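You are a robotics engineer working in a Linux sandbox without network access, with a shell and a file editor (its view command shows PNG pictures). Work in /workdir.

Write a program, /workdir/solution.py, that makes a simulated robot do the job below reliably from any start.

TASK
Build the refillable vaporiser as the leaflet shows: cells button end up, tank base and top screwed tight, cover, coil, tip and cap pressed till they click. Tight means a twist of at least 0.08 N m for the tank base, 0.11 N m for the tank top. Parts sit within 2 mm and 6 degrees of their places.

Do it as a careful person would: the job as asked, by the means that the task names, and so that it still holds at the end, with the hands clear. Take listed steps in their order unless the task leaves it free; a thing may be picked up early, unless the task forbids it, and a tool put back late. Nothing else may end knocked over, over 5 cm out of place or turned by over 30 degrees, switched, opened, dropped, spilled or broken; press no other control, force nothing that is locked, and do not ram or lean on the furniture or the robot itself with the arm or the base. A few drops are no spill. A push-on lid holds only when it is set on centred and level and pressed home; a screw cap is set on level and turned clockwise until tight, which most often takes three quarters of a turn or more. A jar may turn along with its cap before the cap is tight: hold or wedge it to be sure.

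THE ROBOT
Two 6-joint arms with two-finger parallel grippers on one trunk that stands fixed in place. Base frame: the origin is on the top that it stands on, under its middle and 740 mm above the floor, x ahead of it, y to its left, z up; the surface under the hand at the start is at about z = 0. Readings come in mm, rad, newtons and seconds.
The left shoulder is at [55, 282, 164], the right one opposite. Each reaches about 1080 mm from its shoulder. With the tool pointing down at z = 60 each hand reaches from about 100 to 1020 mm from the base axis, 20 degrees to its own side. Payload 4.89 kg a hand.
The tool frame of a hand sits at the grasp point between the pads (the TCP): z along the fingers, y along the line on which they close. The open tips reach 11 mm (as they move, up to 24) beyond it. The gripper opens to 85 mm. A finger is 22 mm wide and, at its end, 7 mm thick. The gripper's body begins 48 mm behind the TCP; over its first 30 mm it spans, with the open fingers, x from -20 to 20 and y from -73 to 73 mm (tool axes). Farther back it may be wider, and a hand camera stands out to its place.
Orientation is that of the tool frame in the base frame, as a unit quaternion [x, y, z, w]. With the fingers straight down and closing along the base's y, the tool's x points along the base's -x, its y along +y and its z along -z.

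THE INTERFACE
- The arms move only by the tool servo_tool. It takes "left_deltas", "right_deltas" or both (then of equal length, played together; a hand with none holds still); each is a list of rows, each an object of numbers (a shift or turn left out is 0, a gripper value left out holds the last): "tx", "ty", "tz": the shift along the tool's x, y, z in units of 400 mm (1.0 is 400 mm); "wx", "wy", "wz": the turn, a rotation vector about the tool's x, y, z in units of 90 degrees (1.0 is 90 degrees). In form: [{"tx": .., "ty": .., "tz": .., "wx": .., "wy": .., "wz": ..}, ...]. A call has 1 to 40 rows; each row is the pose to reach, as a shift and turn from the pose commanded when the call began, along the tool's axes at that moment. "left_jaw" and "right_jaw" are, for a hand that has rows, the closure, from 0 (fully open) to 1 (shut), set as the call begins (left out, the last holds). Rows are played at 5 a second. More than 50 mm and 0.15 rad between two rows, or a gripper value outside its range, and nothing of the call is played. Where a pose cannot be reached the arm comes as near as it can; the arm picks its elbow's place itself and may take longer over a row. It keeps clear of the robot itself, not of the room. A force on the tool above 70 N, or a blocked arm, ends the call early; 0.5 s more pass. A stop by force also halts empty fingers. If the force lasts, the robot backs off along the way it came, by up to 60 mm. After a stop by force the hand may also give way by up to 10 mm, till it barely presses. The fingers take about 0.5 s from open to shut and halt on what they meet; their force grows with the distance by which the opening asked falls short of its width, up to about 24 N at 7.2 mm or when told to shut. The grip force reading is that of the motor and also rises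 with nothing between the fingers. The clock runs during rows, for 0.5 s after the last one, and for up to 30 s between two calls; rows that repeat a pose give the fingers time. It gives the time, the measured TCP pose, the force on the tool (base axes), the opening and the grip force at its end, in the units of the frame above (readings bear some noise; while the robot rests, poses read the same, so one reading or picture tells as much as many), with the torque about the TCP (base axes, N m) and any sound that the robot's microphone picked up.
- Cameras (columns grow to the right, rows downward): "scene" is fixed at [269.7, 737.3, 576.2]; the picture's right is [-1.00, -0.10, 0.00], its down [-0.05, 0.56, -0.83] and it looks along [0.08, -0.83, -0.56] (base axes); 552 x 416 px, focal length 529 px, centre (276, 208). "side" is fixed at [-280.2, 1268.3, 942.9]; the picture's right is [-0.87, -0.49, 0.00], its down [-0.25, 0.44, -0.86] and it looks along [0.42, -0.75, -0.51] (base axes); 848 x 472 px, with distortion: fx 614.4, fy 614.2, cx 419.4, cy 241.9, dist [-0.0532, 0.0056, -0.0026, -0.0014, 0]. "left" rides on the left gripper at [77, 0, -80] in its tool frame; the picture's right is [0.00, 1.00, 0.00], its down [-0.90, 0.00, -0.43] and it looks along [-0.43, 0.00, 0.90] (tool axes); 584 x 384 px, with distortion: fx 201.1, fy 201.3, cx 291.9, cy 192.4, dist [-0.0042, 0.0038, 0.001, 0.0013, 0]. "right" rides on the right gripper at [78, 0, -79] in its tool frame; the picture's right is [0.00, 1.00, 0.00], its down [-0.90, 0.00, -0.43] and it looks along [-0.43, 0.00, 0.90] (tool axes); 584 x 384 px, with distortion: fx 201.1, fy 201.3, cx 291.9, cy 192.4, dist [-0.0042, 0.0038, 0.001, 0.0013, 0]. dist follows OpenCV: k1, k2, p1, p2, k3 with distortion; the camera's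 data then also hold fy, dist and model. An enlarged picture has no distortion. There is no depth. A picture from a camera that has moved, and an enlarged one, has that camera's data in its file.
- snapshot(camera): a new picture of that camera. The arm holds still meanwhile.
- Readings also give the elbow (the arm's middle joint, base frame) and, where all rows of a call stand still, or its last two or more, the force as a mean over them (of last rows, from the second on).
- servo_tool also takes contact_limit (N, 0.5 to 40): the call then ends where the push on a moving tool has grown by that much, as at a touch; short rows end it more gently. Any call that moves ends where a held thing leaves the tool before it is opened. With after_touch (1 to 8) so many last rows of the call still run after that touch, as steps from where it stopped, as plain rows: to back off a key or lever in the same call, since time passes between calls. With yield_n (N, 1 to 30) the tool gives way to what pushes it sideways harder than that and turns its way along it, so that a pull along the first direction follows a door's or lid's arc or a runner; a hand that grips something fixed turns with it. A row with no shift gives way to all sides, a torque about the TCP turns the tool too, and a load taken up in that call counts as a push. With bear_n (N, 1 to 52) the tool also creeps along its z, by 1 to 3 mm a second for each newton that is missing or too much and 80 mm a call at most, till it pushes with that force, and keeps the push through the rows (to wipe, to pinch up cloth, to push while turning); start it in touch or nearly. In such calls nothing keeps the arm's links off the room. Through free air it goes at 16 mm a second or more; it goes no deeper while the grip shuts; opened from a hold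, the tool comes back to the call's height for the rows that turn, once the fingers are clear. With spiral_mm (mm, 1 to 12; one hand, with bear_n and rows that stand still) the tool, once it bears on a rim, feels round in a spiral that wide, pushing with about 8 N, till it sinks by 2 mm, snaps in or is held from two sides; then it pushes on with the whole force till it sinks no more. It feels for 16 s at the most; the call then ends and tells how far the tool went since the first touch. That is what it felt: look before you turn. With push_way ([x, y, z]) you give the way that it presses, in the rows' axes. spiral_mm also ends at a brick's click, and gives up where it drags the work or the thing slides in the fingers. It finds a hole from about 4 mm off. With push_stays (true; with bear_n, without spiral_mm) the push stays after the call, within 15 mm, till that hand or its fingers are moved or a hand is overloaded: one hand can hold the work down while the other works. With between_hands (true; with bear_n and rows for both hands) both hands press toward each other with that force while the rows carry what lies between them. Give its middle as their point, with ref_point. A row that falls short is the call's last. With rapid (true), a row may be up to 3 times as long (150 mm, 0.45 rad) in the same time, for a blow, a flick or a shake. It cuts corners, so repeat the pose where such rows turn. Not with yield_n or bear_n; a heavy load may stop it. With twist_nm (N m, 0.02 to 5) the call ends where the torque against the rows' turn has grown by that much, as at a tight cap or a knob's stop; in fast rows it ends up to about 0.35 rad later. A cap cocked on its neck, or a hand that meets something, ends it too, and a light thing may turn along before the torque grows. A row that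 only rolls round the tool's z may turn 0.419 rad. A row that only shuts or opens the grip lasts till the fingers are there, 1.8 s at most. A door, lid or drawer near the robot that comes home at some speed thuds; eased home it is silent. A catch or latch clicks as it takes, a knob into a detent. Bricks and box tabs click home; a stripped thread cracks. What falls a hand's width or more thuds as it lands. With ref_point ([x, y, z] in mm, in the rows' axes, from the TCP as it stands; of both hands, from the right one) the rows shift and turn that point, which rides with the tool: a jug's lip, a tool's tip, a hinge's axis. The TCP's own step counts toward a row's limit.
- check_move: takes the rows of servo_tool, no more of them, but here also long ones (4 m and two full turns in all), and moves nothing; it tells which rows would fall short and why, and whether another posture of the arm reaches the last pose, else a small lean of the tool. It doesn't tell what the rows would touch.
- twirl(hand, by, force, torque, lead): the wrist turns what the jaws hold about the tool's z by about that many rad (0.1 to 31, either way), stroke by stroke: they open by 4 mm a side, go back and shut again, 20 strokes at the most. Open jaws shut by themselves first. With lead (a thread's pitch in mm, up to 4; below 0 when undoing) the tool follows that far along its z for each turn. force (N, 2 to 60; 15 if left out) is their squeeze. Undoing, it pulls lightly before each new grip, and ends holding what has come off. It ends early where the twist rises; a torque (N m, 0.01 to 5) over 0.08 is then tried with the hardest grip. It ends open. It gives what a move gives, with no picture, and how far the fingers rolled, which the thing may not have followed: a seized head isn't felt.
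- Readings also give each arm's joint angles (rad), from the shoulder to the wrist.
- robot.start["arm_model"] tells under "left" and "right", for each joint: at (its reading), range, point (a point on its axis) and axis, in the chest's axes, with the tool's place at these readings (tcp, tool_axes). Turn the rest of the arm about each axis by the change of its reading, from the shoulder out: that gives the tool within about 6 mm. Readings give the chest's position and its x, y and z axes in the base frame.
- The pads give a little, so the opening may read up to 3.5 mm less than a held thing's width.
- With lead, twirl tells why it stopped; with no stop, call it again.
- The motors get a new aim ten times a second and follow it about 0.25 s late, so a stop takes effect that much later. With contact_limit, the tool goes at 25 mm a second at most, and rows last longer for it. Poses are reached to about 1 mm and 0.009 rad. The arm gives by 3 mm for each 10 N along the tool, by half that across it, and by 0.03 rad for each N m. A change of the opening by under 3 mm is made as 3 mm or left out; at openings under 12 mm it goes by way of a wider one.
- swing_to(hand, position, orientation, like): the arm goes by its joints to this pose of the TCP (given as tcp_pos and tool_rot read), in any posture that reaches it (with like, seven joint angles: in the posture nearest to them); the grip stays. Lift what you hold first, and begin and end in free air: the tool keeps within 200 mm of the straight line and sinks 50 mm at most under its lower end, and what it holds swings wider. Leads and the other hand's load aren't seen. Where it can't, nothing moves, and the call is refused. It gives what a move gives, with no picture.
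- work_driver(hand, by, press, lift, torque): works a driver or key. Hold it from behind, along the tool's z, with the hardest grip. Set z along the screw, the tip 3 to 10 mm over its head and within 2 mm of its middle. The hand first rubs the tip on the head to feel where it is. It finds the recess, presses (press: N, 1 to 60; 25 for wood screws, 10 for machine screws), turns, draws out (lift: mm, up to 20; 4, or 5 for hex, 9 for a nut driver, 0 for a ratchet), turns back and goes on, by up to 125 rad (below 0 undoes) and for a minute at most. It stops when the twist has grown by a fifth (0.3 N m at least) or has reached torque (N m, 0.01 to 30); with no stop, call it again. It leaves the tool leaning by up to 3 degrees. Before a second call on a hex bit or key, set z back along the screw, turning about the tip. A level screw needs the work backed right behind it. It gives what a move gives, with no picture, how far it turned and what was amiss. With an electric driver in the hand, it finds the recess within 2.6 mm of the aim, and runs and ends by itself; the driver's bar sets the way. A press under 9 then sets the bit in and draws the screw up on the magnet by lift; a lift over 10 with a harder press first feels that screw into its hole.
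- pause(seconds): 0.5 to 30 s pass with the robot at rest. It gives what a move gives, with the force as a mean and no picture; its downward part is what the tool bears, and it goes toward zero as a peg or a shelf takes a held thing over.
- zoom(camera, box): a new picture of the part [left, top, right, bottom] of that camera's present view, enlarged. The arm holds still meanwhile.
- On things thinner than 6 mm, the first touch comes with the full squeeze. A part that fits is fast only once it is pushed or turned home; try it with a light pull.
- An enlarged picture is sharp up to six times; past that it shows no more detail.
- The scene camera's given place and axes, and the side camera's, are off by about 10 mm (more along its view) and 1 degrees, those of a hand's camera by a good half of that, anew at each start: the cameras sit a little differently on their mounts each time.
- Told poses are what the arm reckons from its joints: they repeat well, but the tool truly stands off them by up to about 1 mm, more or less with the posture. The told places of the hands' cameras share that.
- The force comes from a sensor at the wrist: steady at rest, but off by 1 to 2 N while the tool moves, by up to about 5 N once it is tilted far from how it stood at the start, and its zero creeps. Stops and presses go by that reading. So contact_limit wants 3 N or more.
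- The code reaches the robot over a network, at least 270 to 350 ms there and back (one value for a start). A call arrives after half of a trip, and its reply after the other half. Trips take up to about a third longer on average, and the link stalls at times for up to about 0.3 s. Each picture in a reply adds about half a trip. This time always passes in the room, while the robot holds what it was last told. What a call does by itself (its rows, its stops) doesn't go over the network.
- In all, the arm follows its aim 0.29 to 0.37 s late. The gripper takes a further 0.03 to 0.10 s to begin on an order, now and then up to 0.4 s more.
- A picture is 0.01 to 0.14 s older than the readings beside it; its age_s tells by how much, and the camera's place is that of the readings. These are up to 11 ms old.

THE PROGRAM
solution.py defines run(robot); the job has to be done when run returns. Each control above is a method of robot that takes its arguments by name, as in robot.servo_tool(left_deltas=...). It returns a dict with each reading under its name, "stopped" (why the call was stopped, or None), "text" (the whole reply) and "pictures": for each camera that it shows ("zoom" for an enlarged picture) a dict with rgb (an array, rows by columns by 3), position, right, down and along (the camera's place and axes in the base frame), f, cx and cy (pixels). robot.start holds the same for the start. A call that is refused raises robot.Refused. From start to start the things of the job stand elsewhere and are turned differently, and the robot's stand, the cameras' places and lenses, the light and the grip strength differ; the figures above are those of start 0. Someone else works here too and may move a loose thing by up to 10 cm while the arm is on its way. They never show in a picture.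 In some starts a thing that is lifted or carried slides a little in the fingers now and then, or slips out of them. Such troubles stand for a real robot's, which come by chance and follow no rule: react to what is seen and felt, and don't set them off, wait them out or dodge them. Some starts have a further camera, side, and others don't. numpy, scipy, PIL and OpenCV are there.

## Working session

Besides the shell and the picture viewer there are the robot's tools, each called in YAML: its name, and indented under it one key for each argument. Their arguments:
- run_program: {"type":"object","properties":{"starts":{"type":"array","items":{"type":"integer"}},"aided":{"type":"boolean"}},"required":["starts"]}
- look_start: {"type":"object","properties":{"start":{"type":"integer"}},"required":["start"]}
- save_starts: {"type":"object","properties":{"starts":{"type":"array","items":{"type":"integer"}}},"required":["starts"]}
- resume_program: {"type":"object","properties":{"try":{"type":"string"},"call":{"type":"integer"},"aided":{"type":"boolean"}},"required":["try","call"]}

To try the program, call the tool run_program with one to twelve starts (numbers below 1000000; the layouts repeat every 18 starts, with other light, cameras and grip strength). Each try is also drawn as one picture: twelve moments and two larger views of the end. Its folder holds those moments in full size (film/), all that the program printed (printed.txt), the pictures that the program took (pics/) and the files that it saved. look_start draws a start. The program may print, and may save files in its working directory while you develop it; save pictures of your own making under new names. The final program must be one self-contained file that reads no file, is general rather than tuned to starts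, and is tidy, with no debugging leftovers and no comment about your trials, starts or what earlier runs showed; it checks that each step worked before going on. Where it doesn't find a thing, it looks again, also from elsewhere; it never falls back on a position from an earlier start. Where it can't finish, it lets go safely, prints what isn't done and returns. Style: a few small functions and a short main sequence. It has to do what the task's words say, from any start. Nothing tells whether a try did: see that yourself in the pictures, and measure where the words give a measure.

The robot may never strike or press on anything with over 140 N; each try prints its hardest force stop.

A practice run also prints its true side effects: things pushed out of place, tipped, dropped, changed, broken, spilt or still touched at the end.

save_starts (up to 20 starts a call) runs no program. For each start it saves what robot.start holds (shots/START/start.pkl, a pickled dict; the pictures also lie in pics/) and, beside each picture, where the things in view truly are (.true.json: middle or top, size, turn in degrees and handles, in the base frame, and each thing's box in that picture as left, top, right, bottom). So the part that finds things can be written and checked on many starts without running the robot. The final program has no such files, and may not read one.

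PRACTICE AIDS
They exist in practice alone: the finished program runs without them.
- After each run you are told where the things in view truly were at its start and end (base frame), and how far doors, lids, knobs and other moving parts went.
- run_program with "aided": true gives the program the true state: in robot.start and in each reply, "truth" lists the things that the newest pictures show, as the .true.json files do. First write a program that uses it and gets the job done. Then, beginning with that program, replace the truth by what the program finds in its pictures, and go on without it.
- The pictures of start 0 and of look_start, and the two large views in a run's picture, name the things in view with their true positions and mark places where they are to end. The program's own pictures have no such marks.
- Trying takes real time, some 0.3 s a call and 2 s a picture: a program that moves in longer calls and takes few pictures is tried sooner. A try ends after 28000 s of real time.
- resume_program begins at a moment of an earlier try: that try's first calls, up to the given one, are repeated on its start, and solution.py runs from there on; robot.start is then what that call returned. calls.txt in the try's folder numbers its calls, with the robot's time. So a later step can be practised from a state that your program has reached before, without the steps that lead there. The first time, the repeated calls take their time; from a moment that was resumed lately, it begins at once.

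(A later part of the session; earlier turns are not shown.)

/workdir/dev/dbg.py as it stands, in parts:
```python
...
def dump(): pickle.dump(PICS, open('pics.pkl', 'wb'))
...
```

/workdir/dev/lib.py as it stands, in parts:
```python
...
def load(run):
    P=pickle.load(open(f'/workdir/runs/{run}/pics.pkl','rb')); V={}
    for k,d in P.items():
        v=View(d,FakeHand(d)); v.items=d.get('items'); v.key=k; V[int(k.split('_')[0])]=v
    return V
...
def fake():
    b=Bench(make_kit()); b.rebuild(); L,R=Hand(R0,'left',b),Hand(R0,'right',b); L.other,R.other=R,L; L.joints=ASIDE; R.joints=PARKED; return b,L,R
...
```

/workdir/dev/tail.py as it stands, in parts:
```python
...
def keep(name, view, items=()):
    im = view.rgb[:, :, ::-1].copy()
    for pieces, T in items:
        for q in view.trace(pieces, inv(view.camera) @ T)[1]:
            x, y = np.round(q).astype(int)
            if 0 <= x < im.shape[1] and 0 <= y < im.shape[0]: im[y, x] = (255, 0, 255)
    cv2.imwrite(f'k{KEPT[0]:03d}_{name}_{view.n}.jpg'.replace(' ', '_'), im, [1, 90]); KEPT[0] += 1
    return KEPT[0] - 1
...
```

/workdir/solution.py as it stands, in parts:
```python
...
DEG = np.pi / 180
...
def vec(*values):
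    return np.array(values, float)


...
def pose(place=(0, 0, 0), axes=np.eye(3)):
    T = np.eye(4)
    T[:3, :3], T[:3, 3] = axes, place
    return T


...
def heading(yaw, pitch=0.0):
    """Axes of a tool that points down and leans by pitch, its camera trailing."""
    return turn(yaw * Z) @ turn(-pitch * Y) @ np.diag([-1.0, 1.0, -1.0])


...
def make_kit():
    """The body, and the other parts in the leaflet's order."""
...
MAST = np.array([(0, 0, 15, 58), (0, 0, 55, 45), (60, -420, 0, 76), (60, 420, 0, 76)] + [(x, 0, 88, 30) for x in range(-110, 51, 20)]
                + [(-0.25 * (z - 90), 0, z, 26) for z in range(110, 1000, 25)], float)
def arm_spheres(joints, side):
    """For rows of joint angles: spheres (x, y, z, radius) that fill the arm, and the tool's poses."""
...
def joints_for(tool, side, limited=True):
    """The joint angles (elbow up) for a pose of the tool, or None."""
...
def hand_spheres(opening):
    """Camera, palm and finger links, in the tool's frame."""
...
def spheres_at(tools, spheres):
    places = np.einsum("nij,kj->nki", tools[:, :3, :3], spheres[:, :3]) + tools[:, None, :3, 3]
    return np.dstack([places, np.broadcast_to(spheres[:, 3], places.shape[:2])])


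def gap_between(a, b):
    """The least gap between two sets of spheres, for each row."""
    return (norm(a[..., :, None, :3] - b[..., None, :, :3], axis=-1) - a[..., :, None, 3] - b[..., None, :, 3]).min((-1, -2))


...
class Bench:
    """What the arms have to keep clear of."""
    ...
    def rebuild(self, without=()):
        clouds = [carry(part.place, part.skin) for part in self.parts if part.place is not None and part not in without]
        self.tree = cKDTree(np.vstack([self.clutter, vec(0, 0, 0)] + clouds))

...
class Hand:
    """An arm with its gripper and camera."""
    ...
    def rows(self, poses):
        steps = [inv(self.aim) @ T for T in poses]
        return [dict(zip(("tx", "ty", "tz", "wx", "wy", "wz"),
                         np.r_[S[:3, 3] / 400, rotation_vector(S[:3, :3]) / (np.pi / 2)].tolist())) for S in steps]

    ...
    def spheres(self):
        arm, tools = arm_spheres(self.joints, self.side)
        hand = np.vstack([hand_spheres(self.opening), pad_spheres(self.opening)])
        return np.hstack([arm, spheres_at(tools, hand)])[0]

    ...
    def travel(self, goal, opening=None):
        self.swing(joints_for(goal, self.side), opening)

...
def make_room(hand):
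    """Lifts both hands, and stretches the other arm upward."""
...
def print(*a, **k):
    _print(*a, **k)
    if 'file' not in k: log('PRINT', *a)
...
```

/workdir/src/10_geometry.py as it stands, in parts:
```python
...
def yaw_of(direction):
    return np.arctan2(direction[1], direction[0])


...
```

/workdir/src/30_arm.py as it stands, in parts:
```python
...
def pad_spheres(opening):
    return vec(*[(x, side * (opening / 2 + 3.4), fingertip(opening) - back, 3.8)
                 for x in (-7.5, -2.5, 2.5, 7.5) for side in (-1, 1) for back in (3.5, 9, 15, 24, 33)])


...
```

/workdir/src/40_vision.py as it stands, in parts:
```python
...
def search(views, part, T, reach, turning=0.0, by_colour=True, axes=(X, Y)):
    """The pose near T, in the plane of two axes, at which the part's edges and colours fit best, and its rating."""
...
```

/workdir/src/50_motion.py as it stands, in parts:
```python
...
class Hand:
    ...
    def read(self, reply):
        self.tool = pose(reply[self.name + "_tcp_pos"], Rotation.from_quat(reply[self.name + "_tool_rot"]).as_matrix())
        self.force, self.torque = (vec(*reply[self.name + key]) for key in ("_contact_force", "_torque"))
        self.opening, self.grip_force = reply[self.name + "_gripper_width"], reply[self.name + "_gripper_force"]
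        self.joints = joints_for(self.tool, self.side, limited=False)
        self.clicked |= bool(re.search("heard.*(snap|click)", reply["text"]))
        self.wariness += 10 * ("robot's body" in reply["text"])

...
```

```bash
cd /workdir && cat dev/build.sh; cat > dev/tail_probe.py <<'EOF'

import pickle
def run(robot):
    body, *parts = make_kit()
    bench = Bench([body, *parts])
    hand, other = Hand(robot, "left", bench), Hand(robot, "right", bench)
    hand.other, other.other = other, hand
    bench.rebuild(); make_room(hand)
    hand.travel(pose((330, -200, 250), heading(-1.0)), 45)
    rng = np.random.default_rng(1); out = []
    while len(out) < 450:
        a, r = rng.uniform(-.6, 2.4), rng.uniform(90, 300)
        p = vec(60 + r * np.cos(a), -420 + r * np.sin(a), rng.uniform(10, 60) if len(out) % 2 else rng.uniform(10, 260))
        T = pose(p, heading(rng.uniform(0, 6.28), rng.choice([0, 0, 0, -20, -40, -55, -70, 20, 35]) * DEG))
        j = joints_for(T, 1)
        if j is None: continue
        way = hand.joints + (j - hand.joints) * (1 - np.linspace(1, 0, 41)[1:, None] ** 1.6)
        arm, tools = arm_spheres(way, 1)
        s = np.hstack([arm, spheres_at(tools, hand_spheres(45))])
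        if gap_between(s, MAST[[0, 1] + list(range(4, len(MAST)))]).min() < 8: continue
        if gap_between(s, np.vstack([MAST[2:3], other.spheres()])).min() > 45: continue
        try:
            r = robot.check_move(left_deltas=hand.rows(tools))
        except robot.Refused as e:
            r = dict(text='REFUSED ' + str(e))
        out.append((way, r['text']))
    pickle.dump((out, other.joints), open('probe.pkl', 'wb'))
    for w, t in out[:4]: print(t[:300])
EOF
cat src/*.py dev/tail_probe.py > solution.py; grep -n "meet\|SHORT" runs/026_start3/log.txt | head -3 | cut -c1-300
```

```text
#!/bin/bash
# dev/build.sh [final]
cd /workdir
if [ "$1" = final ]; then cat src/*.py > solution.py; else
(cat src/*.py; echo; echo "DEV_WRAPPED = [n for n in 'find_parts tune_camera inspect sight_seat still_there sight_hold take put_down lay slip_in tamp screw tighten fasten recover make_room'.split() if n in globals()]"; cat dev/tail.py) > solution.py; fi
python -c "import ast;ast.parse(open('solution.py').read())" && wc -l solution.py
318:   #236 t496 l14 jaw=24 p 171.7 -222.4 71.2 F -5.5 0 -1.2 Tz -0.58 w 24.0 0.0 left hand out of reach, approached as far as the arm can: row 13 (row 13: the arm would meet the robot's body;
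335:   #244 t514 l14 jaw=24 p 171.7 -223.9 70 F -5.4 -0.2 -1.7 Tz -0.57 w 24.0 0.1 left hand out of reach, approached as far as the arm can: row 13 (row 13: the arm would meet the robot's body;
372:   #291 t610 l14 jaw=24 p 172.2 -223.4 70.7 F -5.5 0.1 -1.3 Tz -0.58 w 24.0 0.0 left hand out of reach, approached as far as the arm can: row 13 (row 13: the arm would meet the robot's body;
```

run_program:
  starts: [3]
  aided: true

```text
start 3: the program ran to its end; ended at 222 s after 454 calls; force stops 0; side effects: none; picture: runs/027_start3/film.png
truly, at the start (base frame, mm): vaporiser body middle [365.0, -15.0, 38.0], turned -148.0 degrees; battery cell middle [468.0, 135.0, 33.0], turned 92.0 degrees; battery cell middle [371.0, -109.0, 33.0], turned 137.0 degrees; air ring middle [334.0, -179.0, 17.0], turned -90.0 degrees; seal ring middle [334.0, -231.0, 16.0], turned -90.0 degrees; tank tube middle [323.0, -371.0, 13.0], turned -66.0 degrees; cell cover middle [289.0, 217.0, 8.0], turned -134.0 degrees; tank base middle [304.0, 138.0, 15.0], turned -164.0 degrees; heating coil middle [166.0, -203.0, 6.0], turned 15.0 degrees; tank top middle [479.0, 81.0, 12.0], turned 163.0 degrees; drip tip middle [234.0, -217.0, 8.0], turned 50.0 degrees; dust cap middle [285.0, -34.0, 7.0], turned 38.0 degrees; leaflet middle [608.0, 565.0, 133.0], turned -90.0 degrees; dosing plunger middle [384.0, 394.0, 63.0], turned -90.0 degrees; dosing plunger middle [384.0, 350.0, 63.0], turned -90.0 degrees; dosing plunger middle [384.0, 306.0, 63.0], turned -90.0 degrees
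truly, at the end (base frame, mm): vaporiser body middle [365.0, -15.0, 38.0], turned -148.0 degrees; battery cell middle [468.0, 135.0, 33.0], turned 92.0 degrees; battery cell middle [371.0, -109.0, 33.0], turned 137.0 degrees; air ring middle [334.0, -179.0, 17.0], turned -90.0 degrees; seal ring middle [334.0, -231.0, 16.0], turned -90.0 degrees; tank tube middle [323.0, -371.0, 13.0], turned -66.0 degrees; cell cover middle [289.0, 217.0, 8.0], turned -134.0 degrees; tank base middle [304.0, 138.0, 15.0], turned -164.0 degrees; heating coil middle [166.0, -203.0, 6.0], turned 15.0 degrees; tank top middle [479.0, 81.0, 12.0], turned 163.0 degrees; drip tip middle [234.0, -217.0, 8.0], turned 50.0 degrees; dust cap middle [285.0, -34.0, 7.0], turned 38.0 degrees; leaflet middle [618.0, 29.0, 133.0], turned -92.0 degrees
every row is in reach
left hand would fall short: row 30, 31, 32, 33, 34, 35, 36, 37, 38, 39, 40 (row 30: the arm would meet the robot's body; short by 9.0 mm and 0.035 rad; another posture of the arm reaches the last pose)
left hand would fall short: row 24, 25, 26, 27, 28, 29, 30, 31, 32, 33, 34, 35, 36, 37, 38, 39, 40 (row 24: the arm would meet the other arm; short by 5.0 mm and 0.052 rad; no clear posture reaches the last pose from here; it does with the tool turned by [-0.471, -0.209, 0.0] rad about the base axes
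left hand would fall short: row 29, 30, 31, 32, 33, 34, 35, 36, 37, 38, 39, 40 (row 29: the arm would meet the robot's body; short by 6.0 mm and 0.035 rad; no clear posture reaches the last pose from here)
```

```bash
cd /workdir && cat > dev/s4.py <<'EOF'
exec(open('/workdir/dev/lib.py').read())
import collections
out,oj=pickle.load(open('/workdir/runs/027_start3/probe.pkl','rb'))
b,L,R=fake(); R.joints=oj; O=R.spheres()
print(oj,collections.Counter(re.search(r'\(row \d+: ([^;]*)',t).group(1) if 'row ' in t and 'fall' in t else t[:40] for w,t in out))
def parts(j):
    arm,tools=arm_spheres(j,1); hand=spheres_at(tools,hand_spheres(45))[0]; pads=spheres_at(tools,pad_spheres(45))[0]; a=arm[0]
    mov={'fore':a[14:22],'w1':a[22:26],'w2':a[26:28],'w3':a[28:],'cam':hand[:2],'palm':hand[2:],'pad':pads}
    fix={'sh0':O[:1],'sh':O[1:3],'col':O[3:4],'upper':O[4:11],'base':MAST[2:3]}
    return {(m,f):gap_between(mov[m],fix[f]) for m in mov for f in fix}
ok=collections.defaultdict(list); bad=[]
for w,t in out:
    m=re.search(r'\(row (\d+): ([^;]*)',t); k=int(m.group(1))-1 if m else 40
    for j in w[max(0,k-6):k]:
        for key,g in parts(j).items(): ok[key].append(g)
    if m: bad.append((w[k],w[k-1],m.group(2)))
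low={k:min(v) for k,v in ok.items()}
print({k:round(v) for k,v in low.items() if v<70})
rows=collections.defaultdict(list)
for j,jp,why in bad:
    p=parts(j); key=min(p,key=lambda k:p[k])
    rows[why[:30],key].append((round(p[key]),round(parts(jp)[key])))
for k,v in sorted(rows.items()): print(k,len(v),'gap',np.percentile([x[0] for x in v],[0,50,90,100]),'prev',np.percentile([x[1] for x in v],[0,50,90,100]))
pickle.dump(bad,open('/tmp/bad.pkl','wb'))
T=pose((171.7,-222.4,71),heading(-77*DEG,-55*DEG)); print({k:round(v) for k,v in parts(joints_for(T,1)).items() if v<60})
EOF
python3 dev/s4.py
```

```text
[ 1.59 -0.05  0.6   3.09  1.57  0.  ] Counter({'the arm would meet the other arm': 190, 'every row is in reach': 171, "the arm would meet the robot's body": 85, 'joint 6 at its end (1 is at the shoulder)': 4})
{('w1', 'sh0'): 49, ('w1', 'upper'): 67, ('w2', 'sh0'): 28, ('w2', 'sh'): 69, ('w2', 'upper'): 36, ('w3', 'sh0'): 2, ('w3', 'sh'): 26, ('w3', 'col'): 50, ('w3', 'upper'): -6, ('cam', 'sh0'): -16, ('cam', 'sh'): -9, ('cam', 'col'): 5, ('cam', 'upper'): -1, ('cam', 'base'): 24, ('palm', 'sh0'): 4, ('palm', 'sh'): 14, ('palm', 'col'): 19, ('palm', 'upper'): 8, ('palm', 'base'): 19, ('pad', 'sh0'): 13, ('pad', 'sh'): 19, ('pad', 'col'): 13, ('pad', 'upper'): 35, ('pad', 'base'): 11}
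('joint 6 at its end (1 is at th', ('cam', 'sh')) 2 gap [22.  38.5 51.7 55. ] prev [23.  38.5 50.9 54. ]
('joint 6 at its end (1 is at th', ('cam', 'sh0')) 1 gap [21. 21. 21. 21.] prev [25. 25. 25. 25.]
('joint 6 at its end (1 is at th', ('cam', 'upper')) 1 gap [38. 38. 38. 38.] prev [46. 46. 46. 46.]
('the arm would meet the other a', ('cam', 'sh')) 2 gap [-10.   -2.    4.4   6. ] prev [-9.  1.  9. 11.]
('the arm would meet the other a', ('cam', 'sh0')) 42 gap [-20.   -7.    3.9   7. ] prev [-16.   -3.    6.9   8. ]
('the arm would meet the other a', ('cam', 'upper')) 2 gap [-4.   0.5  4.1  5. ] prev [-1.   2.5  5.3  6. ]
('the arm would meet the other a', ('pad', 'col')) 2 gap [16.  19.  21.4 22. ] prev [18.  20.5 22.5 23. ]
('the arm would meet the other a', ('pad', 'sh0')) 8 gap [ 9.  15.5 19.3 20. ] prev [14. 18. 21. 21.]
('the arm would meet the other a', ('palm', 'sh')) 1 gap [16. 16. 16. 16.] prev [21. 21. 21. 21.]
('the arm would meet the other a', ('palm', 'sh0')) 117 gap [-4.  7. 21. 33.] prev [ 4. 12. 26. 36.]
('the arm would meet the other a', ('w3', 'sh0')) 10 gap [-3.   8.  11.9 20. ] prev [ 2.  11.5 17.8 25. ]
('the arm would meet the other a', ('w3', 'upper')) 6 gap [-13.  -10.5   3.5  16. ] prev [-6.  -4.5 10.  23. ]
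("the arm would meet the robot's", ('cam', 'col')) 2 gap [38.  41.5 44.3 45. ] prev [43.  44.5 45.7 46. ]
("the arm would meet the robot's", ('cam', 'sh0')) 10 gap [ 2.  22.  32.6 38. ] prev [ 1.  24.5 35.7 42. ]
("the arm would meet the robot's", ('pad', 'base')) 6 gap [30.  33.5 36.5 37. ] prev [31.  37.5 40.  42. ]
("the arm would meet the robot's", ('pad', 'col')) 7 gap [20. 24. 41. 41.] prev [20.  31.  44.4 45. ]
("the arm would meet the robot's", ('palm', 'col')) 17 gap [12.  27.  33.2 39. ] prev [20. 30. 37. 41.]
("the arm would meet the robot's", ('palm', 'sh0')) 41 gap [-3. 16. 27. 60.] prev [ 7. 18. 29. 64.]
("the arm would meet the robot's", ('w1', 'sh0')) 1 gap [55. 55. 55. 55.] prev [62. 62. 62. 62.]
("the arm would meet the robot's", ('w3', 'sh0')) 1 gap [18. 18. 18. 18.] prev [24. 24. 24. 24.]
{('w3', 'sh0'): 43, ('palm', 'sh0'): 59}
```

```bash
cd /workdir && cat > dev/s5.py <<'EOF'
exec(open('/workdir/dev/lib.py').read())
from scipy.optimize import minimize
out,oj=pickle.load(open('/workdir/runs/027_start3/probe.pkl','rb'))
ok=[];bad=[];bad2=[]
for w,t in out:
    m=re.search(r'\(row (\d+): ([^;]*)',t); k=int(m.group(1))-1 if m else 40
    ok+=list(w[max(0,k-3):k])
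    if m and 'body' in m.group(2): bad.append(w[k])
    if m and 'other' in m.group(2): bad2.append(w[k])
def sph(J):
    arm,tools=arm_spheres(vec(*J),1); return np.hstack([arm[:,14:],spheres_at(tools,hand_spheres(45)),spheres_at(tools,pad_spheres(45)[::4])]),tools
So,To=sph(ok); Sb,Tb=sph(bad); S2,T2=sph(bad2)
for T in Tb[:90]: print(T[:3,3].round(), 'yaw %.0f pitch %.0f'%(np.degrees(yaw_of(T[:3,1]))-90,np.degrees(np.arcsin(-T[2,0]))), 'flange',(T@vec(0,0,-142,1))[:3].round(), 'hub',(T@vec(0,0,-242,1))[:3].round())
EOF
python3 dev/s5.py | head -90
```

```text
[  12. -270.   55.] yaw 3 pitch -35 flange [  93. -256.  170.] hub [ 150. -245.  252.]
[ 102. -286.   50.] yaw -4 pitch -48 flange [ 208. -284.  144.] hub [ 283. -282.  210.]
[ 306. -353.   74.] yaw 27 pitch 35 flange [ 234. -390.  191.] hub [ 184. -416.  273.]
[  65. -294.   53.] yaw -62 pitch 16 flange [  44. -261.  189.] hub [  28. -239.  286.]
[ 116. -293.   58.] yaw -186 pitch 29 flange [ 184. -319.  180.] hub [ 231. -337.  266.]
[ 129. -284.   36.] yaw -176 pitch -0 flange [ 129. -284.  178.] hub [ 129. -284.  278.]
[ 158. -312.   50.] yaw -190 pitch -17 flange [ 120. -293.  185.] hub [  92. -280.  281.]
[ 194. -341.   33.] yaw -81 pitch -18 flange [ 201. -386.  168.] hub [ 206. -417.  262.]
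[ 166. -349.   88.] yaw -82 pitch 17 flange [ 162. -307.  224.] hub [ 158. -278.  320.]
[ 213. -418.   45.] yaw -59 pitch 0 flange [ 213. -418.  187.] hub [ 213. -418.  287.]
[ 172. -289.   47.] yaw -192 pitch -52 flange [  63. -261.  134.] hub [ -14. -240.  195.]
[ 117. -300.   60.] yaw 32 pitch -29 flange [ 161. -239.  181.] hub [ 192. -197.  265.]
[ 192. -352.   42.] yaw -93 pitch 0 flange [ 192. -352.  184.] hub [ 192. -352.  284.]
[ 222. -441.   54.] yaw -136 pitch -0 flange [ 222. -441.  196.] hub [ 222. -441.  296.]
[ 141. -319.   54.] yaw -186 pitch -0 flange [ 141. -318.  196.] hub [ 141. -318.  296.]
[ 113. -304.   82.] yaw -164 pitch -12 flange [  78. -295.  219.] hub [  54. -289.  316.]
[ 177. -312.   45.] yaw -45 pitch 30 flange [ 123. -266.  168.] hub [  84. -234.  255.]
[  75. -263.   29.] yaw -18 pitch -19 flange [ 121. -276.  163.] hub [ 152. -285.  257.]
[ 166. -329.   46.] yaw -187 pitch -18 flange [ 123. -317.  181.] hub [  92. -308.  275.]
[ 300. -373.   54.] yaw -170 pitch -37 flange [ 213. -381.  166.] hub [ 153. -386.  246.]
[ 333. -447.   72.] yaw -17 pitch 31 flange [ 260. -433.  193.] hub [ 209. -423.  279.]
[ 168. -354.   68.] yaw -20 pitch -36 flange [ 249. -377.  182.] hub [ 306. -393.  262.]
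[ 196. -449.   70.] yaw -137 pitch 29 flange [ 255. -410.  193.] hub [ 297. -383.  280.]
[  82. -257.   42.] yaw -29 pitch -39 flange [ 161. -300.  152.] hub [ 216. -330.  229.]
[ 144. -308.   39.] yaw -14 pitch -49 flange [ 250. -328.  131.] hub [ 325. -341.  196.]
[  55. -287.   84.] yaw -8 pitch -23 flange [ 115. -265.  211.] hub [ 157. -250.  301.]
[ 229. -489.  118.] yaw -226 pitch -18 flange [ 208. -450.  253.] hub [ 193. -423.  348.]
[ 134. -305.   59.] yaw 2 pitch -58 flange [ 255. -288.  130.] hub [ 341. -276.  180.]
[ 192. -355.   24.] yaw -107 pitch 0 flange [ 192. -355.  166.] hub [ 192. -355.  266.]
[ 173. -318.   41.] yaw -227 pitch -18 flange [ 152. -279.  176.] hub [ 137. -251.  271.]
[ 116. -306.   87.] yaw -169 pitch -0 flange [ 116. -306.  229.] hub [ 116. -306.  329.]
[ 281. -425.  138.] yaw 2 pitch 18 flange [ 238. -433.  273.] hub [ 208. -439.  368.]
[ 197. -430.   71.] yaw -147 pitch -0 flange [ 197. -430.  213.] hub [ 197. -430.  313.]
[ 127. -318.   56.] yaw -111 pitch 28 flange [ 161. -259.  181.] hub [ 184. -217.  268.]
[ 139. -328.   79.] yaw -4 pitch -27 flange [ 211. -293.  197.] hub [ 261. -269.  280.]
[ 191. -350.  196.] yaw -238 pitch 20 flange [ 216. -391.  329.] hub [ 234. -420.  423.]
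[ 189. -366.   50.] yaw -81 pitch 0 flange [ 189. -366.  192.] hub [ 189. -366.  292.]
[ 101. -316.  102.] yaw -150 pitch 18 flange [ 157. -322.  232.] hub [ 197. -326.  323.]
[ 147. -319.   42.] yaw -177 pitch -0 flange [ 147. -319.  184.] hub [ 147. -319.  284.]
[ 109. -292.   63.] yaw -35 pitch -54 flange [ 212. -348.  144.] hub [ 284. -388.  201.]
[ 128. -322.   90.] yaw -77 pitch 13 flange [ 121. -291.  228.] hub [ 116. -269.  326.]
[ 172. -319.   49.] yaw -33 pitch 0 flange [ 172. -319.  191.] hub [ 172. -319.  291.]
[  70. -284.   53.] yaw 1 pitch -32 flange [ 147. -268.  172.] hub [ 201. -257.  255.]
[ 190. -363.   49.] yaw -79 pitch 0 flange [ 190. -363.  191.] hub [ 190. -363.  291.]
[ 168. -351.   57.] yaw 55 pitch -46 flange [ 201. -239.  136.] hub [ 225. -159.  192.]
[  16. -311.  102.] yaw -111 pitch 33 flange [  47. -239.  221.] hub [  68. -188.  304.]
[ 144. -232.   46.] yaw -68 pitch -52 flange [ 187. -334.  134.] hub [ 217. -407.  196.]
[  98. -290.   53.] yaw 4 pitch -39 flange [ 186. -280.  164.] hub [ 248. -274.  242.]
[ 180. -381.   57.] yaw 71 pitch -0 flange [ 180. -381.  199.] hub [ 180. -380.  299.]
[ 172. -358.   38.] yaw 67 pitch -39 flange [ 205. -274.  148.] hub [ 229. -215.  225.]
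[ 123. -312.   91.] yaw 10 pitch -13 flange [ 152. -290.  228.] hub [ 172. -274.  325.]
[ 161. -299.   40.] yaw -50 pitch 0 flange [ 161. -299.  182.] hub [ 161. -299.  282.]
[  93. -306.   90.] yaw 47 pitch -45 flange [ 146. -216.  185.] hub [ 184. -153.  253.]
[ 190. -449.   48.] yaw 35 pitch -19 flange [ 225. -419.  182.] hub [ 250. -398.  276.]
[ 105. -318.   96.] yaw 13 pitch -14 flange [ 135. -295.  233.] hub [ 156. -278.  329.]
[ 123. -306.   92.] yaw -176 pitch -0 flange [ 123. -306.  234.] hub [ 122. -306.  334.]
[ 145. -304.   30.] yaw 5 pitch 0 flange [ 145. -304.  172.] hub [ 145. -304.  272.]
[ 113. -305.   54.] yaw -126 pitch 34 flange [ 161. -243.  172.] hub [ 196. -199.  255.]
[  51. -265.   43.] yaw -179 pitch -0 flange [  51. -265.  185.] hub [  51. -265.  285.]
[ 222. -442.   57.] yaw -90 pitch 0 flange [ 222. -442.  199.] hub [ 222. -442.  299.]
[ 160. -336.   74.] yaw -103 pitch 17 flange [ 173. -297.  210.] hub [ 182. -269.  306.]
[ 147. -310.   54.] yaw -205 pitch -0 flange [ 147. -310.  196.] hub [ 147. -310.  296.]
[ 173. -427.  184.] yaw -269 pitch -0 flange [ 173. -427.  326.] hub [ 173. -427.  426.]
[ 103. -282.   58.] yaw -9 pitch -37 flange [ 188. -291.  172.] hub [ 248. -297.  251.]
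[ 132. -303.   47.] yaw -75 pitch 0 flange [ 132. -303.  189.] hub [ 132. -303.  289.]
[ 190. -358.   40.] yaw -63 pitch 0 flange [ 190. -358.  182.] hub [ 190. -358.  282.]
[ 173. -353.   59.] yaw -78 pitch 18 flange [ 165. -310.  194.] hub [ 158. -280.  290.]
[ 135. -304.   66.] yaw 6 pitch -25 flange [ 194. -270.  190.] hub [ 236. -246.  278.]
[  87. -281.   48.] yaw -149 pitch -0 flange [  87. -281.  190.] hub [  87. -281.  290.]
[ 237. -449.   74.] yaw -51 pitch 0 flange [ 237. -449.  216.] hub [ 237. -449.  316.]
[ 218. -502.  127.] yaw -77 pitch 19 flange [ 207. -457.  261.] hub [ 200. -425.  355.]
[ 268. -470.   48.] yaw -42 pitch 18 flange [ 234. -443.  183.] hub [ 210. -424.  278.]
[ 211. -465.   54.] yaw -92 pitch 32 flange [ 216. -390.  175.] hub [ 220. -338.  260.]
[ 116. -300.   53.] yaw -60 pitch 16 flange [  94. -267.  189.] hub [  79. -244.  285.]
[ 135. -312.   84.] yaw -185 pitch -0 flange [ 135. -312.  226.] hub [ 135. -312.  326.]
[ 196. -421.   43.] yaw -211 pitch -0 flange [ 196. -421.  185.] hub [ 195. -421.  285.]
[ 189. -325.   30.] yaw -25 pitch 20 flange [ 145. -305.  163.] hub [ 114. -291.  257.]
[ 103. -290.   75.] yaw -5 pitch -37 flange [ 192. -272.  184.] hub [ 255. -259.  260.]
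[  12. -274.   48.] yaw -137 pitch 0 flange [  12. -274.  190.] hub [  12. -274.  290.]
[ 109. -298.   67.] yaw -164 pitch -0 flange [ 108. -298.  209.] hub [ 108. -298.  309.]
[ 134. -293.   49.] yaw -201 pitch -18 flange [  97. -269.  184.] hub [  70. -252.  279.]
[ 142. -308.   61.] yaw -193 pitch -0 flange [ 142. -308.  203.] hub [ 142. -308.  303.]
[ 127. -278.   29.] yaw -31 pitch -65 flange [ 239. -342.   88.] hub [ 318. -386.  130.]
[ 200. -409.   42.] yaw 65 pitch -0 flange [ 200. -409.  184.] hub [ 200. -409.  284.]
[ 107. -282.   53.] yaw -185 pitch -0 flange [ 107. -282.  195.] hub [ 107. -282.  295.]
```

View /workdir/start0/pics/000_side.png

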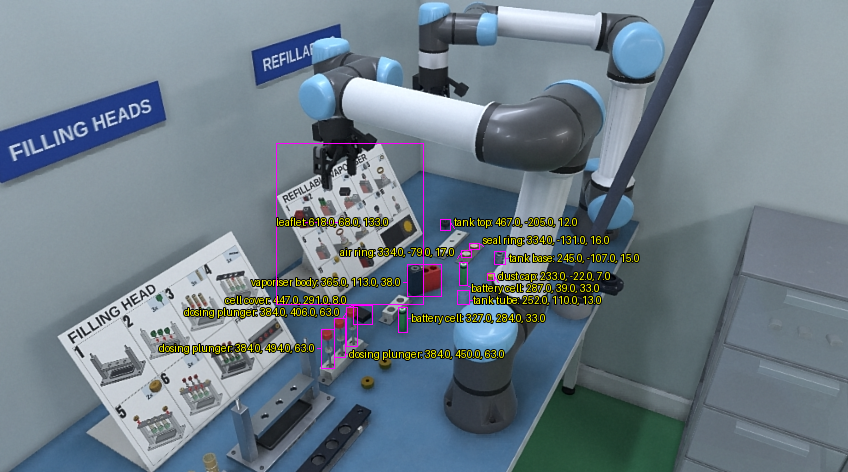

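```bash
cd /workdir && cat > dev/s4.py <<'EOF'
exec(open('/workdir/dev/lib.py').read())
import collections
b,L,R=fake(); 
def parts(j,O):
    arm,tools=arm_spheres(j,1); hand=spheres_at(tools,hand_spheres(45))[0]; pads=spheres_at(tools,pad_spheres(45))[0]; a=arm[0]
    mov={'fore':a[14:22],'w1':a[22:26],'w2':a[26:28],'w3':a[28:],'cam':hand[:2],'palm':hand[2:],'pad':pads}
    fix={'sh0':O[:1],'sh':O[1:3],'col':O[3:4],'upper':O[4:11],'base':MAST[2:3],'mast':MAST[[0,1]+list(range(4,len(MAST)))],'ownsh':a[:4],'ownupper':a[4:11],'ownfore':a[14:22],'ownw1':a[22:26]}
    skip={(m,f) for m in ('fore','w1','w2','w3') for f in ('ownfore','ownw1')}|{('fore','ownupper')}
    return {(m,f):gap_between(mov[m],fix[f]) for m in mov for f in fix if (m,f) not in skip}
ok=collections.defaultdict(list); bad=[]
for run in ('027_start3',):
  out,oj=pickle.load(open(f'/workdir/runs/{run}/probe.pkl','rb')); R.joints=oj; O=R.spheres()
  for w,t in out:
    m=re.search(r'\(row (\d+): ([^;]*)',t); k=int(m.group(1))-1 if m else 40
    for j in w[max(0,k-6):k]:
        for key,g in parts(j,O).items(): ok[key].append(g)
    if m and 'meet' in m.group(2): bad.append((w[k],m.group(2),O))
print({k:round(min(v)) for k,v in ok.items() if min(v)<70})
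for j,why,O in bad+[(joints_for(pose((171.7,-222.4,71),heading(-77*DEG,-55*DEG)),1),'start3 body',O)]:
    p=parts(j,O); 
    if min(v for k,v in p.items() if not k[1].startswith('own'))>25: print(why[-12:],j,{k:round(v) for k,v in sorted(p.items(),key=lambda kv:kv[1])[:5]})
EOF
python3 dev/s4.py
```

```text
{('fore', 'mast'): 13, ('w1', 'sh0'): 49, ('w1', 'upper'): 67, ('w1', 'mast'): 13, ('w2', 'sh0'): 28, ('w2', 'sh'): 69, ('w2', 'upper'): 36, ('w2', 'mast'): 11, ('w3', 'sh0'): 2, ('w3', 'sh'): 26, ('w3', 'col'): 50, ('w3', 'upper'): -6, ('cam', 'sh0'): -16, ('cam', 'sh'): -9, ('cam', 'col'): 5, ('cam', 'upper'): -1, ('cam', 'base'): 24, ('cam', 'ownfore'): -2, ('cam', 'ownw1'): -6, ('palm', 'sh0'): 4, ('palm', 'sh'): 14, ('palm', 'col'): 19, ('palm', 'upper'): 8, ('palm', 'base'): 19, ('palm', 'ownfore'): 60, ('palm', 'ownw1'): 35, ('pad', 'sh0'): 13, ('pad', 'sh'): 19, ('pad', 'col'): 13, ('pad', 'upper'): 35, ('pad', 'base'): 11}
robot's body [1.08 0.79 1.33 1.65 0.84 0.77] {('palm', 'col'): 32, ('pad', 'base'): 37, ('palm', 'base'): 37, ('pad', 'col'): 47, ('palm', 'sh0'): 52}
robot's body [1.26 1.   0.85 1.73 2.17 1.76] {('cam', 'col'): 45, ('w3', 'sh0'): 51, ('palm', 'ownw1'): 53, ('cam', 'sh0'): 53, ('w2', 'sh0'): 54}
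robot's body [1.41 0.62 1.64 2.51 1.69 0.32] {('pad', 'base'): 30, ('palm', 'col'): 37, ('palm', 'sh'): 38, ('palm', 'base'): 38, ('pad', 'col'): 42}
robot's body [ 1.28  0.68  1.47  2.15  1.57 -1.8 ] {('palm', 'sh0'): 30, ('palm', 'col'): 31, ('w3', 'sh0'): 43, ('palm', 'base'): 44, ('pad', 'base'): 48}
robot's body [1.23 1.02 0.81 1.83 1.57 0.2 ] {('palm', 'sh0'): 27, ('palm', 'col'): 34, ('cam', 'sh0'): 36, ('w3', 'sh0'): 46, ('palm', 'base'): 48}
he other arm [ 1.31  0.66  1.39  2.06  1.57 -0.69] {('palm', 'sh0'): 25, ('w3', 'sh0'): 36, ('palm', 'col'): 53, ('pad', 'base'): 58, ('pad', 'col'): 59}
robot's body [1.15 0.61 1.75 2.65 1.09 1.72] {('cam', 'sh0'): 32, ('pad', 'base'): 39, ('pad', 'col'): 40, ('palm', 'col'): 45, ('palm', 'base'): 51}
robot's body [ 1.23  1.1   0.63  1.73  1.57 -1.14] {('palm', 'sh0'): 40, ('palm', 'col'): 52, ('w3', 'sh0'): 58, ('pad', 'base'): 64, ('palm', 'base'): 65}
he other arm [ 1.29  0.69  1.34  2.02  1.57 -0.82] {('palm', 'sh0'): 25, ('w3', 'sh0'): 38, ('palm', 'col'): 53, ('pad', 'col'): 57, ('pad', 'base'): 60}
robot's body [1.33 0.7  1.66 2.79 1.87 0.47] {('palm', 'col'): 27, ('palm', 'sh0'): 30, ('palm', 'base'): 45, ('w3', 'sh0'): 57, ('pad', 'base'): 58}
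robot's body [1.24 1.08 0.79 2.16 2.04 0.86] {('w1', 'sh0'): 55, ('palm', 'ownw1'): 57, ('w2', 'sh0'): 59, ('cam', 'col'): 65, ('cam', 'sh0'): 69}
robot's body [1.12 1.03 0.73 1.31 1.11 0.65] {('cam', 'sh0'): 28, ('pad', 'col'): 29, ('palm', 'col'): 30, ('pad', 'base'): 32, ('palm', 'base'): 40}
robot's body [ 1.12  0.99  0.91  1.97  1.05 -1.22] {('pad', 'col'): 41, ('palm', 'col'): 41, ('pad', 'base'): 44, ('palm', 'sh0'): 50, ('palm', 'base'): 50}
robot's body [1.07 0.97 0.99 1.32 0.94 0.57] {('pad', 'base'): 34, ('palm', 'base'): 34, ('palm', 'col'): 39, ('pad', 'col'): 47, ('cam', 'sh0'): 56}
robot's body [ 1.26  1.02  0.73  2.06  1.63 -2.69] {('palm', 'sh0'): 60, ('palm', 'ownw1'): 67, ('w3', 'sh0'): 68, ('w1', 'sh0'): 90, ('w2', 'sh0'): 93}
robot's body [1.01 0.86 1.26 1.5  0.66 0.64] {('pad', 'base'): 37, ('pad', 'col'): 37, ('palm', 'col'): 39, ('palm', 'base'): 44, ('palm', 'ownw1'): 65}
robot's body [ 1.23  0.86  1.17  2.03  1.57 -0.63] {('palm', 'col'): 32, ('w3', 'sh0'): 36, ('palm', 'sh0'): 38, ('palm', 'base'): 39, ('pad', 'base'): 44}
robot's body [ 1.26  0.68  1.59  2.59  1.63 -2.7 ] {('palm', 'sh0'): 26, ('palm', 'col'): 28, ('palm', 'base'): 43, ('pad', 'base'): 47, ('w3', 'sh0'): 60}
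robot's body [ 1.25  1.03  0.72  1.75  1.57 -1.31] {('palm', 'sh0'): 25, ('w3', 'sh0'): 40, ('palm', 'col'): 40, ('pad', 'base'): 48, ('pad', 'col'): 49}
robot's body [ 1.17  0.64  1.68  2.64  1.18 -0.69] {('pad', 'base'): 33, ('pad', 'col'): 40, ('palm', 'col'): 46, ('palm', 'base'): 47, ('palm', 'sh0'): 61}
robot's body [ 1.21  1.06  0.29  1.01  1.51 -2.95] {('palm', 'sh0'): 43, ('pad', 'sh0'): 53, ('palm', 'ownw1'): 67, ('pad', 'col'): 92, ('palm', 'col'): 96}
robot's body [1.07 0.82 1.76 3.39 0.94 2.1 ] {('pad', 'base'): 31, ('pad', 'col'): 40, ('cam', 'sh0'): 40, ('palm', 'base'): 41, ('palm', 'col'): 49}
robot's body [1.22 1.12 0.63 0.86 1.53 0.02] {('palm', 'col'): 39, ('w3', 'sh0'): 40, ('palm', 'sh0'): 51, ('w2', 'sh0'): 56, ('w3', 'col'): 56}
robot's body [1.12 0.72 1.43 1.89 0.94 1.09] {('palm', 'col'): 29, ('pad', 'base'): 34, ('palm', 'base'): 35, ('cam', 'sh0'): 38, ('pad', 'col'): 42}
robot's body [ 1.14  0.63  1.74  2.67  1.05 -0.98] {('pad', 'base'): 36, ('pad', 'col'): 44, ('palm', 'base'): 49, ('palm', 'col'): 52, ('palm', 'ownw1'): 66}
robot's body [ 1.2   0.66  1.49  2.39  1.38 -0.57] {('pad', 'col'): 38, ('palm', 'col'): 40, ('pad', 'base'): 41, ('palm', 'sh0'): 43, ('palm', 'base'): 50}
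robot's body [1.13 0.75 1.31 1.7  1.03 0.85] {('palm', 'col'): 30, ('palm', 'sh0'): 33, ('palm', 'base'): 43, ('pad', 'base'): 44, ('pad', 'col'): 50}
he other arm [ 1.4   0.71  1.02  1.47  1.6  -0.1 ] {('palm', 'sh0'): 33, ('palm', 'sh'): 44, ('pad', 'sh0'): 52, ('w3', 'upper'): 56, ('pad', 'sh'): 57}
robot's body [1.12 0.65 1.54 2.22 1.07 1.17] {('pad', 'col'): 41, ('palm', 'col'): 42, ('pad', 'base'): 42, ('cam', 'sh0'): 46, ('palm', 'base'): 51}
robot's body [1.22 1.14 0.5  1.64 1.57 0.33] {('cam', 'sh0'): 30, ('palm', 'sh0'): 62, ('cam', 'col'): 62, ('cam', 'ownw1'): 64, ('palm', 'ownw1'): 67}
robot's body [ 1.25  1.03  0.69  2.06  1.54 -0.09] {('cam', 'sh0'): 38, ('palm', 'sh0'): 39, ('cam', 'ownw1'): 62, ('palm', 'ownw1'): 67, ('w3', 'sh0'): 75}
robot's body [1.24 1.08 0.78 2.13 1.74 0.47] {('cam', 'col'): 38, ('cam', 'sh0'): 42, ('w1', 'sh0'): 56, ('w2', 'sh0'): 60, ('cam', 'base'): 61}
robot's body [1.34 0.63 1.63 2.53 1.67 0.27] {('palm', 'col'): 28, ('palm', 'sh0'): 29, ('pad', 'base'): 31, ('palm', 'base'): 34, ('pad', 'col'): 41}
robot's body [ 1.25  1.02  0.81  1.83  1.57 -2.43] {('palm', 'sh0'): 26, ('w3', 'sh0'): 28, ('palm', 'col'): 38, ('pad', 'base'): 40, ('palm', 'base'): 44}
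robot's body [1.1  0.68 1.46 1.92 0.9  0.85] {('palm', 'col'): 35, ('palm', 'sh0'): 36, ('pad', 'col'): 39, ('pad', 'base'): 44, ('palm', 'base'): 49}
robot's body [1.1  1.25 0.52 0.71 1.04 0.21] {('palm', 'col'): 31, ('palm', 'base'): 31, ('pad', 'base'): 53, ('cam', 'ownw1'): 62, ('palm', 'ownw1'): 66}
start3 body [ 1.23  1.17  0.5   0.71  1.67 -0.07] {('w3', 'sh0'): 43, ('palm', 'sh0'): 59, ('w2', 'sh0'): 60, ('palm', 'col'): 61, ('cam', 'ownw1'): 63}
```

```bash
cd /workdir && cat > dev/s5.py <<'EOF'
exec(open('/workdir/dev/lib.py').read())
from scipy.optimize import minimize
out,oj=pickle.load(open('/workdir/runs/027_start3/probe.pkl','rb'))
ok=[];bad=[];bad2=[]
for w,t in out:
    m=re.search(r'\(row (\d+): ([^;]*)',t); k=int(m.group(1))-1 if m else 40
    ok+=list(w[max(0,k-2):k])
    if m and 'body' in m.group(2): bad.append(w[k])
    if m and 'other' in m.group(2): bad2.append(w[k])
def sph(J):
    arm,tools=arm_spheres(vec(*J),1); return np.hstack([arm[:,14:],spheres_at(tools,hand_spheres(45)),spheres_at(tools,pad_spheres(45)[::4])]),tools
So,To=sph(ok); Sb,Tb=sph(bad); S2,T2=sph(bad2)
def caps(S,p):
    z=np.clip(S[...,2],p[2],p[3]); return (np.sqrt((S[...,0]-p[0])**2+(S[...,1]-p[1])**2+(S[...,2]-z)**2)-S[...,3]).min(1)-p[4]
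def box(S,p):
    d=np.maximum(abs(S[...,:3]-vec(p[0],p[1],0))-vec(p[2],p[2],p[3]),0); return (norm(d,axis=-1)-S[...,3]).min(1)-p[4]
for f,p0 in((caps,(60,-420,0,100,110)),(box,(60,-420,70,100,30))):
    loss=lambda p: np.logaddexp(0,f(Sb,p)/3).sum()*3+np.logaddexp(0,-f(So,p)/3).sum()
    r=minimize(loss,p0,method='Nelder-Mead',options=dict(maxiter=3000)); print(f.__name__,r.x,r.fun,np.percentile(f(Sb,r.x),[0,10,50,90,100]),np.percentile(f(So,r.x),[0,1,5,10]))
    g=f(Sb,r.x)
    for k in np.argsort(-g)[:8]: print('  ',round(g[k]),bad[k],Tb[k][:3,3].round(),Tb[k][:3,2].round(2))
EOF
python3 dev/s5.py
```

```text
caps [  44.18 -445.49   -0.     39.69  129.03] 803.3320356098392 [-13.95 -10.16  -0.88  13.72  72.8 ] [-23.28 -13.62  -4.9   -1.85]
   73 [ 1.21  1.06  0.29  1.01  1.51 -2.95] [ 191. -350.  196.] [-0.18  0.29 -0.94]
   52 [ 1.26  1.02  0.73  2.06  1.63 -2.69] [ 229. -489.  118.] [ 0.15 -0.27 -0.95]
   46 [ 1.29  0.97  1.06  2.18  2.21 -1.7 ] [ 300. -373.   54.] [ 0.61  0.05 -0.79]
   45 [1.25 1.05 0.55 1.65 1.88 1.26] [ 281. -425.  138.] [ 0.3   0.05 -0.95]
   38 [ 1.25  1.03  0.69  2.06  1.54 -0.09] [ 218. -502.  127.] [ 0.07 -0.32 -0.95]
   34 [1.28 0.98 0.53 1.51 1.57 2.86] [ 173. -427.  184.] [ 0. -0. -1.]
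   32 [1.22 1.14 0.5  1.64 1.57 0.33] [ 237. -449.   74.] [ 0. -0. -1.]
   28 [1.24 1.08 0.79 2.16 2.04 0.86] [ 333. -447.   72.] [ 0.51 -0.1  -0.85]
box [  17.56 -472.07   32.1    40.91  121.86] 787.8850377439805 [-14.19 -10.12  -1.22  14.    73.7 ] [-23.3  -13.38  -4.83  -1.62]
   74 [ 1.21  1.06  0.29  1.01  1.51 -2.95] [ 191. -350.  196.] [-0.18  0.29 -0.94]
   47 [1.25 1.05 0.55 1.65 1.88 1.26] [ 281. -425.  138.] [ 0.3   0.05 -0.95]
   47 [ 1.29  0.97  1.06  2.18  2.21 -1.7 ] [ 300. -373.   54.] [ 0.61  0.05 -0.79]
   44 [ 1.26  1.02  0.73  2.06  1.63 -2.69] [ 229. -489.  118.] [ 0.15 -0.27 -0.95]
   37 [1.28 0.98 0.53 1.51 1.57 2.86] [ 173. -427.  184.] [ 0. -0. -1.]
   31 [1.22 1.14 0.5  1.64 1.57 0.33] [ 237. -449.   74.] [ 0. -0. -1.]
   31 [ 1.25  1.03  0.69  2.06  1.54 -0.09] [ 218. -502.  127.] [ 0.07 -0.32 -0.95]
   29 [1.24 1.08 0.79 2.16 2.04 0.86] [ 333. -447.   72.] [ 0.51 -0.1  -0.85]
```

```bash
cd /workdir && cat > dev/s6.py <<'EOF'
exec(open('/workdir/dev/lib.py').read())
ok=[];bad=[]
for run in ('027_start3','024_start2'):
  out,oj=pickle.load(open(f'/workdir/runs/{run}/probe.pkl','rb'))
  for w,t in out:
    m=re.search(r'\(row (\d+): ([^;]*)',t); k=int(m.group(1))-1 if m else 40
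    ok+=list(w[max(0,k-2):k])
    if m and 'body' in m.group(2): bad.append(w[k])
bad.append(joints_for(pose((171.7,-222.4,71),heading(-77*DEG,-55*DEG)),1))
ok,bad=vec(*ok),vec(*bad)
def g(J): 
    arm,_=arm_spheres(J,1); return gap_between(arm[:,4:11],MAST[13:]),gap_between(arm[:,11:14],MAST[13:]),gap_between(arm[:,14:22],MAST[13:])
for name,J in(('ok',ok),('bad',bad)):
    G=vec(*g(J)).T; i=np.argsort(G[:,:2].min(1))[:25]
    print(name); 
    for k in i: print('  ',J[k,:3],G[k].round())
print(vec(*g(bad[-1:])).T)
EOF
python3 dev/s6.py
```

```text
ok
   [-0.68 -0.97  2.43] [ 39.  12. 169.]
   [1.47 0.83 1.01] [ 56.  16. 104.]
   [-0.66 -1.05  2.51] [ 39.  21. 173.]
   [1.47 0.81 1.63] [60. 21. 75.]
   [1.45 0.81 0.85] [ 59.  21. 115.]
   [1.29 0.96 1.07] [ 40.  22. 164.]
   [1.45 0.81 0.85] [ 59.  22. 116.]
   [1.65 0.87 1.22] [67. 22. 19.]
   [1.28 0.98 0.53] [ 39.  22. 171.]
   [1.31 0.91 0.66] [ 45.  22. 164.]
   [1.64 0.86 1.23] [67. 23. 20.]
   [-0.67 -0.86  2.48] [ 54.  23. 178.]
   [1.31 0.91 0.66] [ 46.  23. 165.]
   [1.46 0.8  1.62] [61. 23. 79.]
   [1.45 0.8  1.03] [ 61.  24. 113.]
   [1.31 0.89 1.03] [ 47.  24. 161.]
   [1.28 0.97 0.54] [ 40.  24. 173.]
   [-0.64 -0.96  2.42] [ 48.  24. 180.]
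   [1.28 0.95 1.07] [ 42.  24. 166.]
   [1.26 1.   0.85] [ 39.  26. 172.]
   [-0.74 -0.79  2.38] [ 63.  26. 171.]
   [1.3  0.89 1.04] [ 49.  26. 163.]
   [1.29 0.92 1.03] [ 46.  27. 167.]
   [1.26 0.99 0.86] [ 40.  27. 174.]
   [1.25 1.02 0.73] [ 38.  27. 177.]
bad
   [-0.71 -0.99  2.44] [ 32.   2. 158.]
   [-0.71 -1.07  2.53] [ 27.   5. 159.]
   [-0.72 -0.88  2.5 ] [ 47.  11. 166.]
   [-0.71 -0.85  2.41] [ 52.  17. 169.]
   [-0.82 -0.82  2.4 ] [ 57.  18. 149.]
   [1.29 0.97 1.06] [ 37.  19. 161.]
   [1.48 0.82 1.63] [59. 19. 71.]
   [1.28 0.98 0.53] [ 38.  21. 170.]
   [1.26 1.   0.85] [ 38.  24. 171.]
   [1.25 1.03 0.72] [ 36.  25. 175.]
   [1.26 1.02 0.73] [ 37.  25. 175.]
   [1.25 1.02 0.81] [ 37.  26. 175.]
   [1.25 1.03 0.69] [ 37.  27. 177.]
   [1.25 1.05 0.55] [ 35.  27. 179.]
   [1.23 1.17 0.5 ] [ 28.  28. 180.]
   [1.24 1.08 0.79] [ 34.  28. 177.]
   [1.24 1.08 0.78] [ 34.  28. 178.]
   [1.23 1.1  0.62] [ 34.  30. 181.]
   [1.23 1.1  0.63] [ 34.  30. 181.]
   [1.24 1.02 0.78] [ 40.  31. 180.]
   [1.22 1.12 0.63] [ 34.  32. 183.]
   [1.22 1.14 0.5 ] [ 34.  33. 186.]
   [1.24 0.99 0.88] [ 45.  33. 180.]
   [-0.62 -0.97  2.54] [ 54.  33. 188.]
   [1.23 1.02 0.81] [ 43.  34. 183.]
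[[ 27.54  27.72 179.97]]
```

```bash
cd /workdir && cat >> dev/s5.py <<'EOF'
print('----')
arm,_=arm_spheres(vec(*bad),1); keep=(gap_between(arm[:,4:11],MAST[13:])>39)&(gap_between(arm[:,11:14],MAST[13:])>21); Sb=Sb[keep]; Tb=Tb[keep]; bad=vec(*bad)[keep]; print(keep.sum())
for f,p0 in((caps,(60,-420,0,100,110)),):
    loss=lambda p: np.logaddexp(0,f(Sb,p)/3).sum()*3+np.logaddexp(0,-f(So,p)/3).sum()
    r=minimize(loss,p0,method='Nelder-Mead',options=dict(maxiter=3000)); print(f.__name__,r.x,r.fun,np.percentile(f(Sb,r.x),[0,10,50,90,100]),np.percentile(f(So,r.x),[0,1,5,10]))
for p in ((60,-420,0,60,105),(60,-420,40,40,110),(60,-420,50,50,110),(60,-420,60,60,110)): print(p,np.percentile(caps(Sb,p),[0,10,50,90,100]),np.percentile(caps(So,p),[0,1,5,10]))
print('other')
for f,p0 in((caps,(60,-420,164,164,80)),):
    loss=lambda p: np.logaddexp(0,f(S2,p)/3).sum()*3+np.logaddexp(0,-f(So,p)/3).sum()
    r=minimize(loss,p0,method='Nelder-Mead',options=dict(maxiter=3000)); print(f.__name__,r.x,r.fun,np.percentile(f(S2,r.x),[0,10,50,90,100]),np.percentile(f(So,r.x),[0,1,5,10]))
EOF
python3 dev/s5.py | sed -n '/----/,$p'
```

```text
----
70
caps [  58.72 -417.98    0.     31.71  104.24] 397.07884127270097 [-10.41  -7.61  -1.47   4.42  85.66] [-23.73 -10.13  -2.73   0.88]
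(60, -420, 0, 60, 105) [-23.76 -19.05 -10.44  -3.12  63.82] [-33.42 -21.47 -12.72  -8.07]
(60, -420, 40, 40, 110) [-19.69 -16.22  -9.2   -3.53  73.4 ] [-31.86 -17.22 -10.75  -7.06]
(60, -420, 50, 50, 110) [-24.21 -20.38 -11.54  -6.43  65.98] [-35.56 -22.5  -14.42  -9.43]
(60, -420, 60, 60, 110) [-28.76 -24.05 -15.39  -7.62  58.82] [-38.42 -26.47 -17.62 -12.78]
other
caps [  49.5  -412.9   148.74  170.95   75.2 ] 1173.5409896620315 [-30.06 -17.41  -5.38   9.69  73.17] [-21.58 -16.42 -10.33  -4.49]
```

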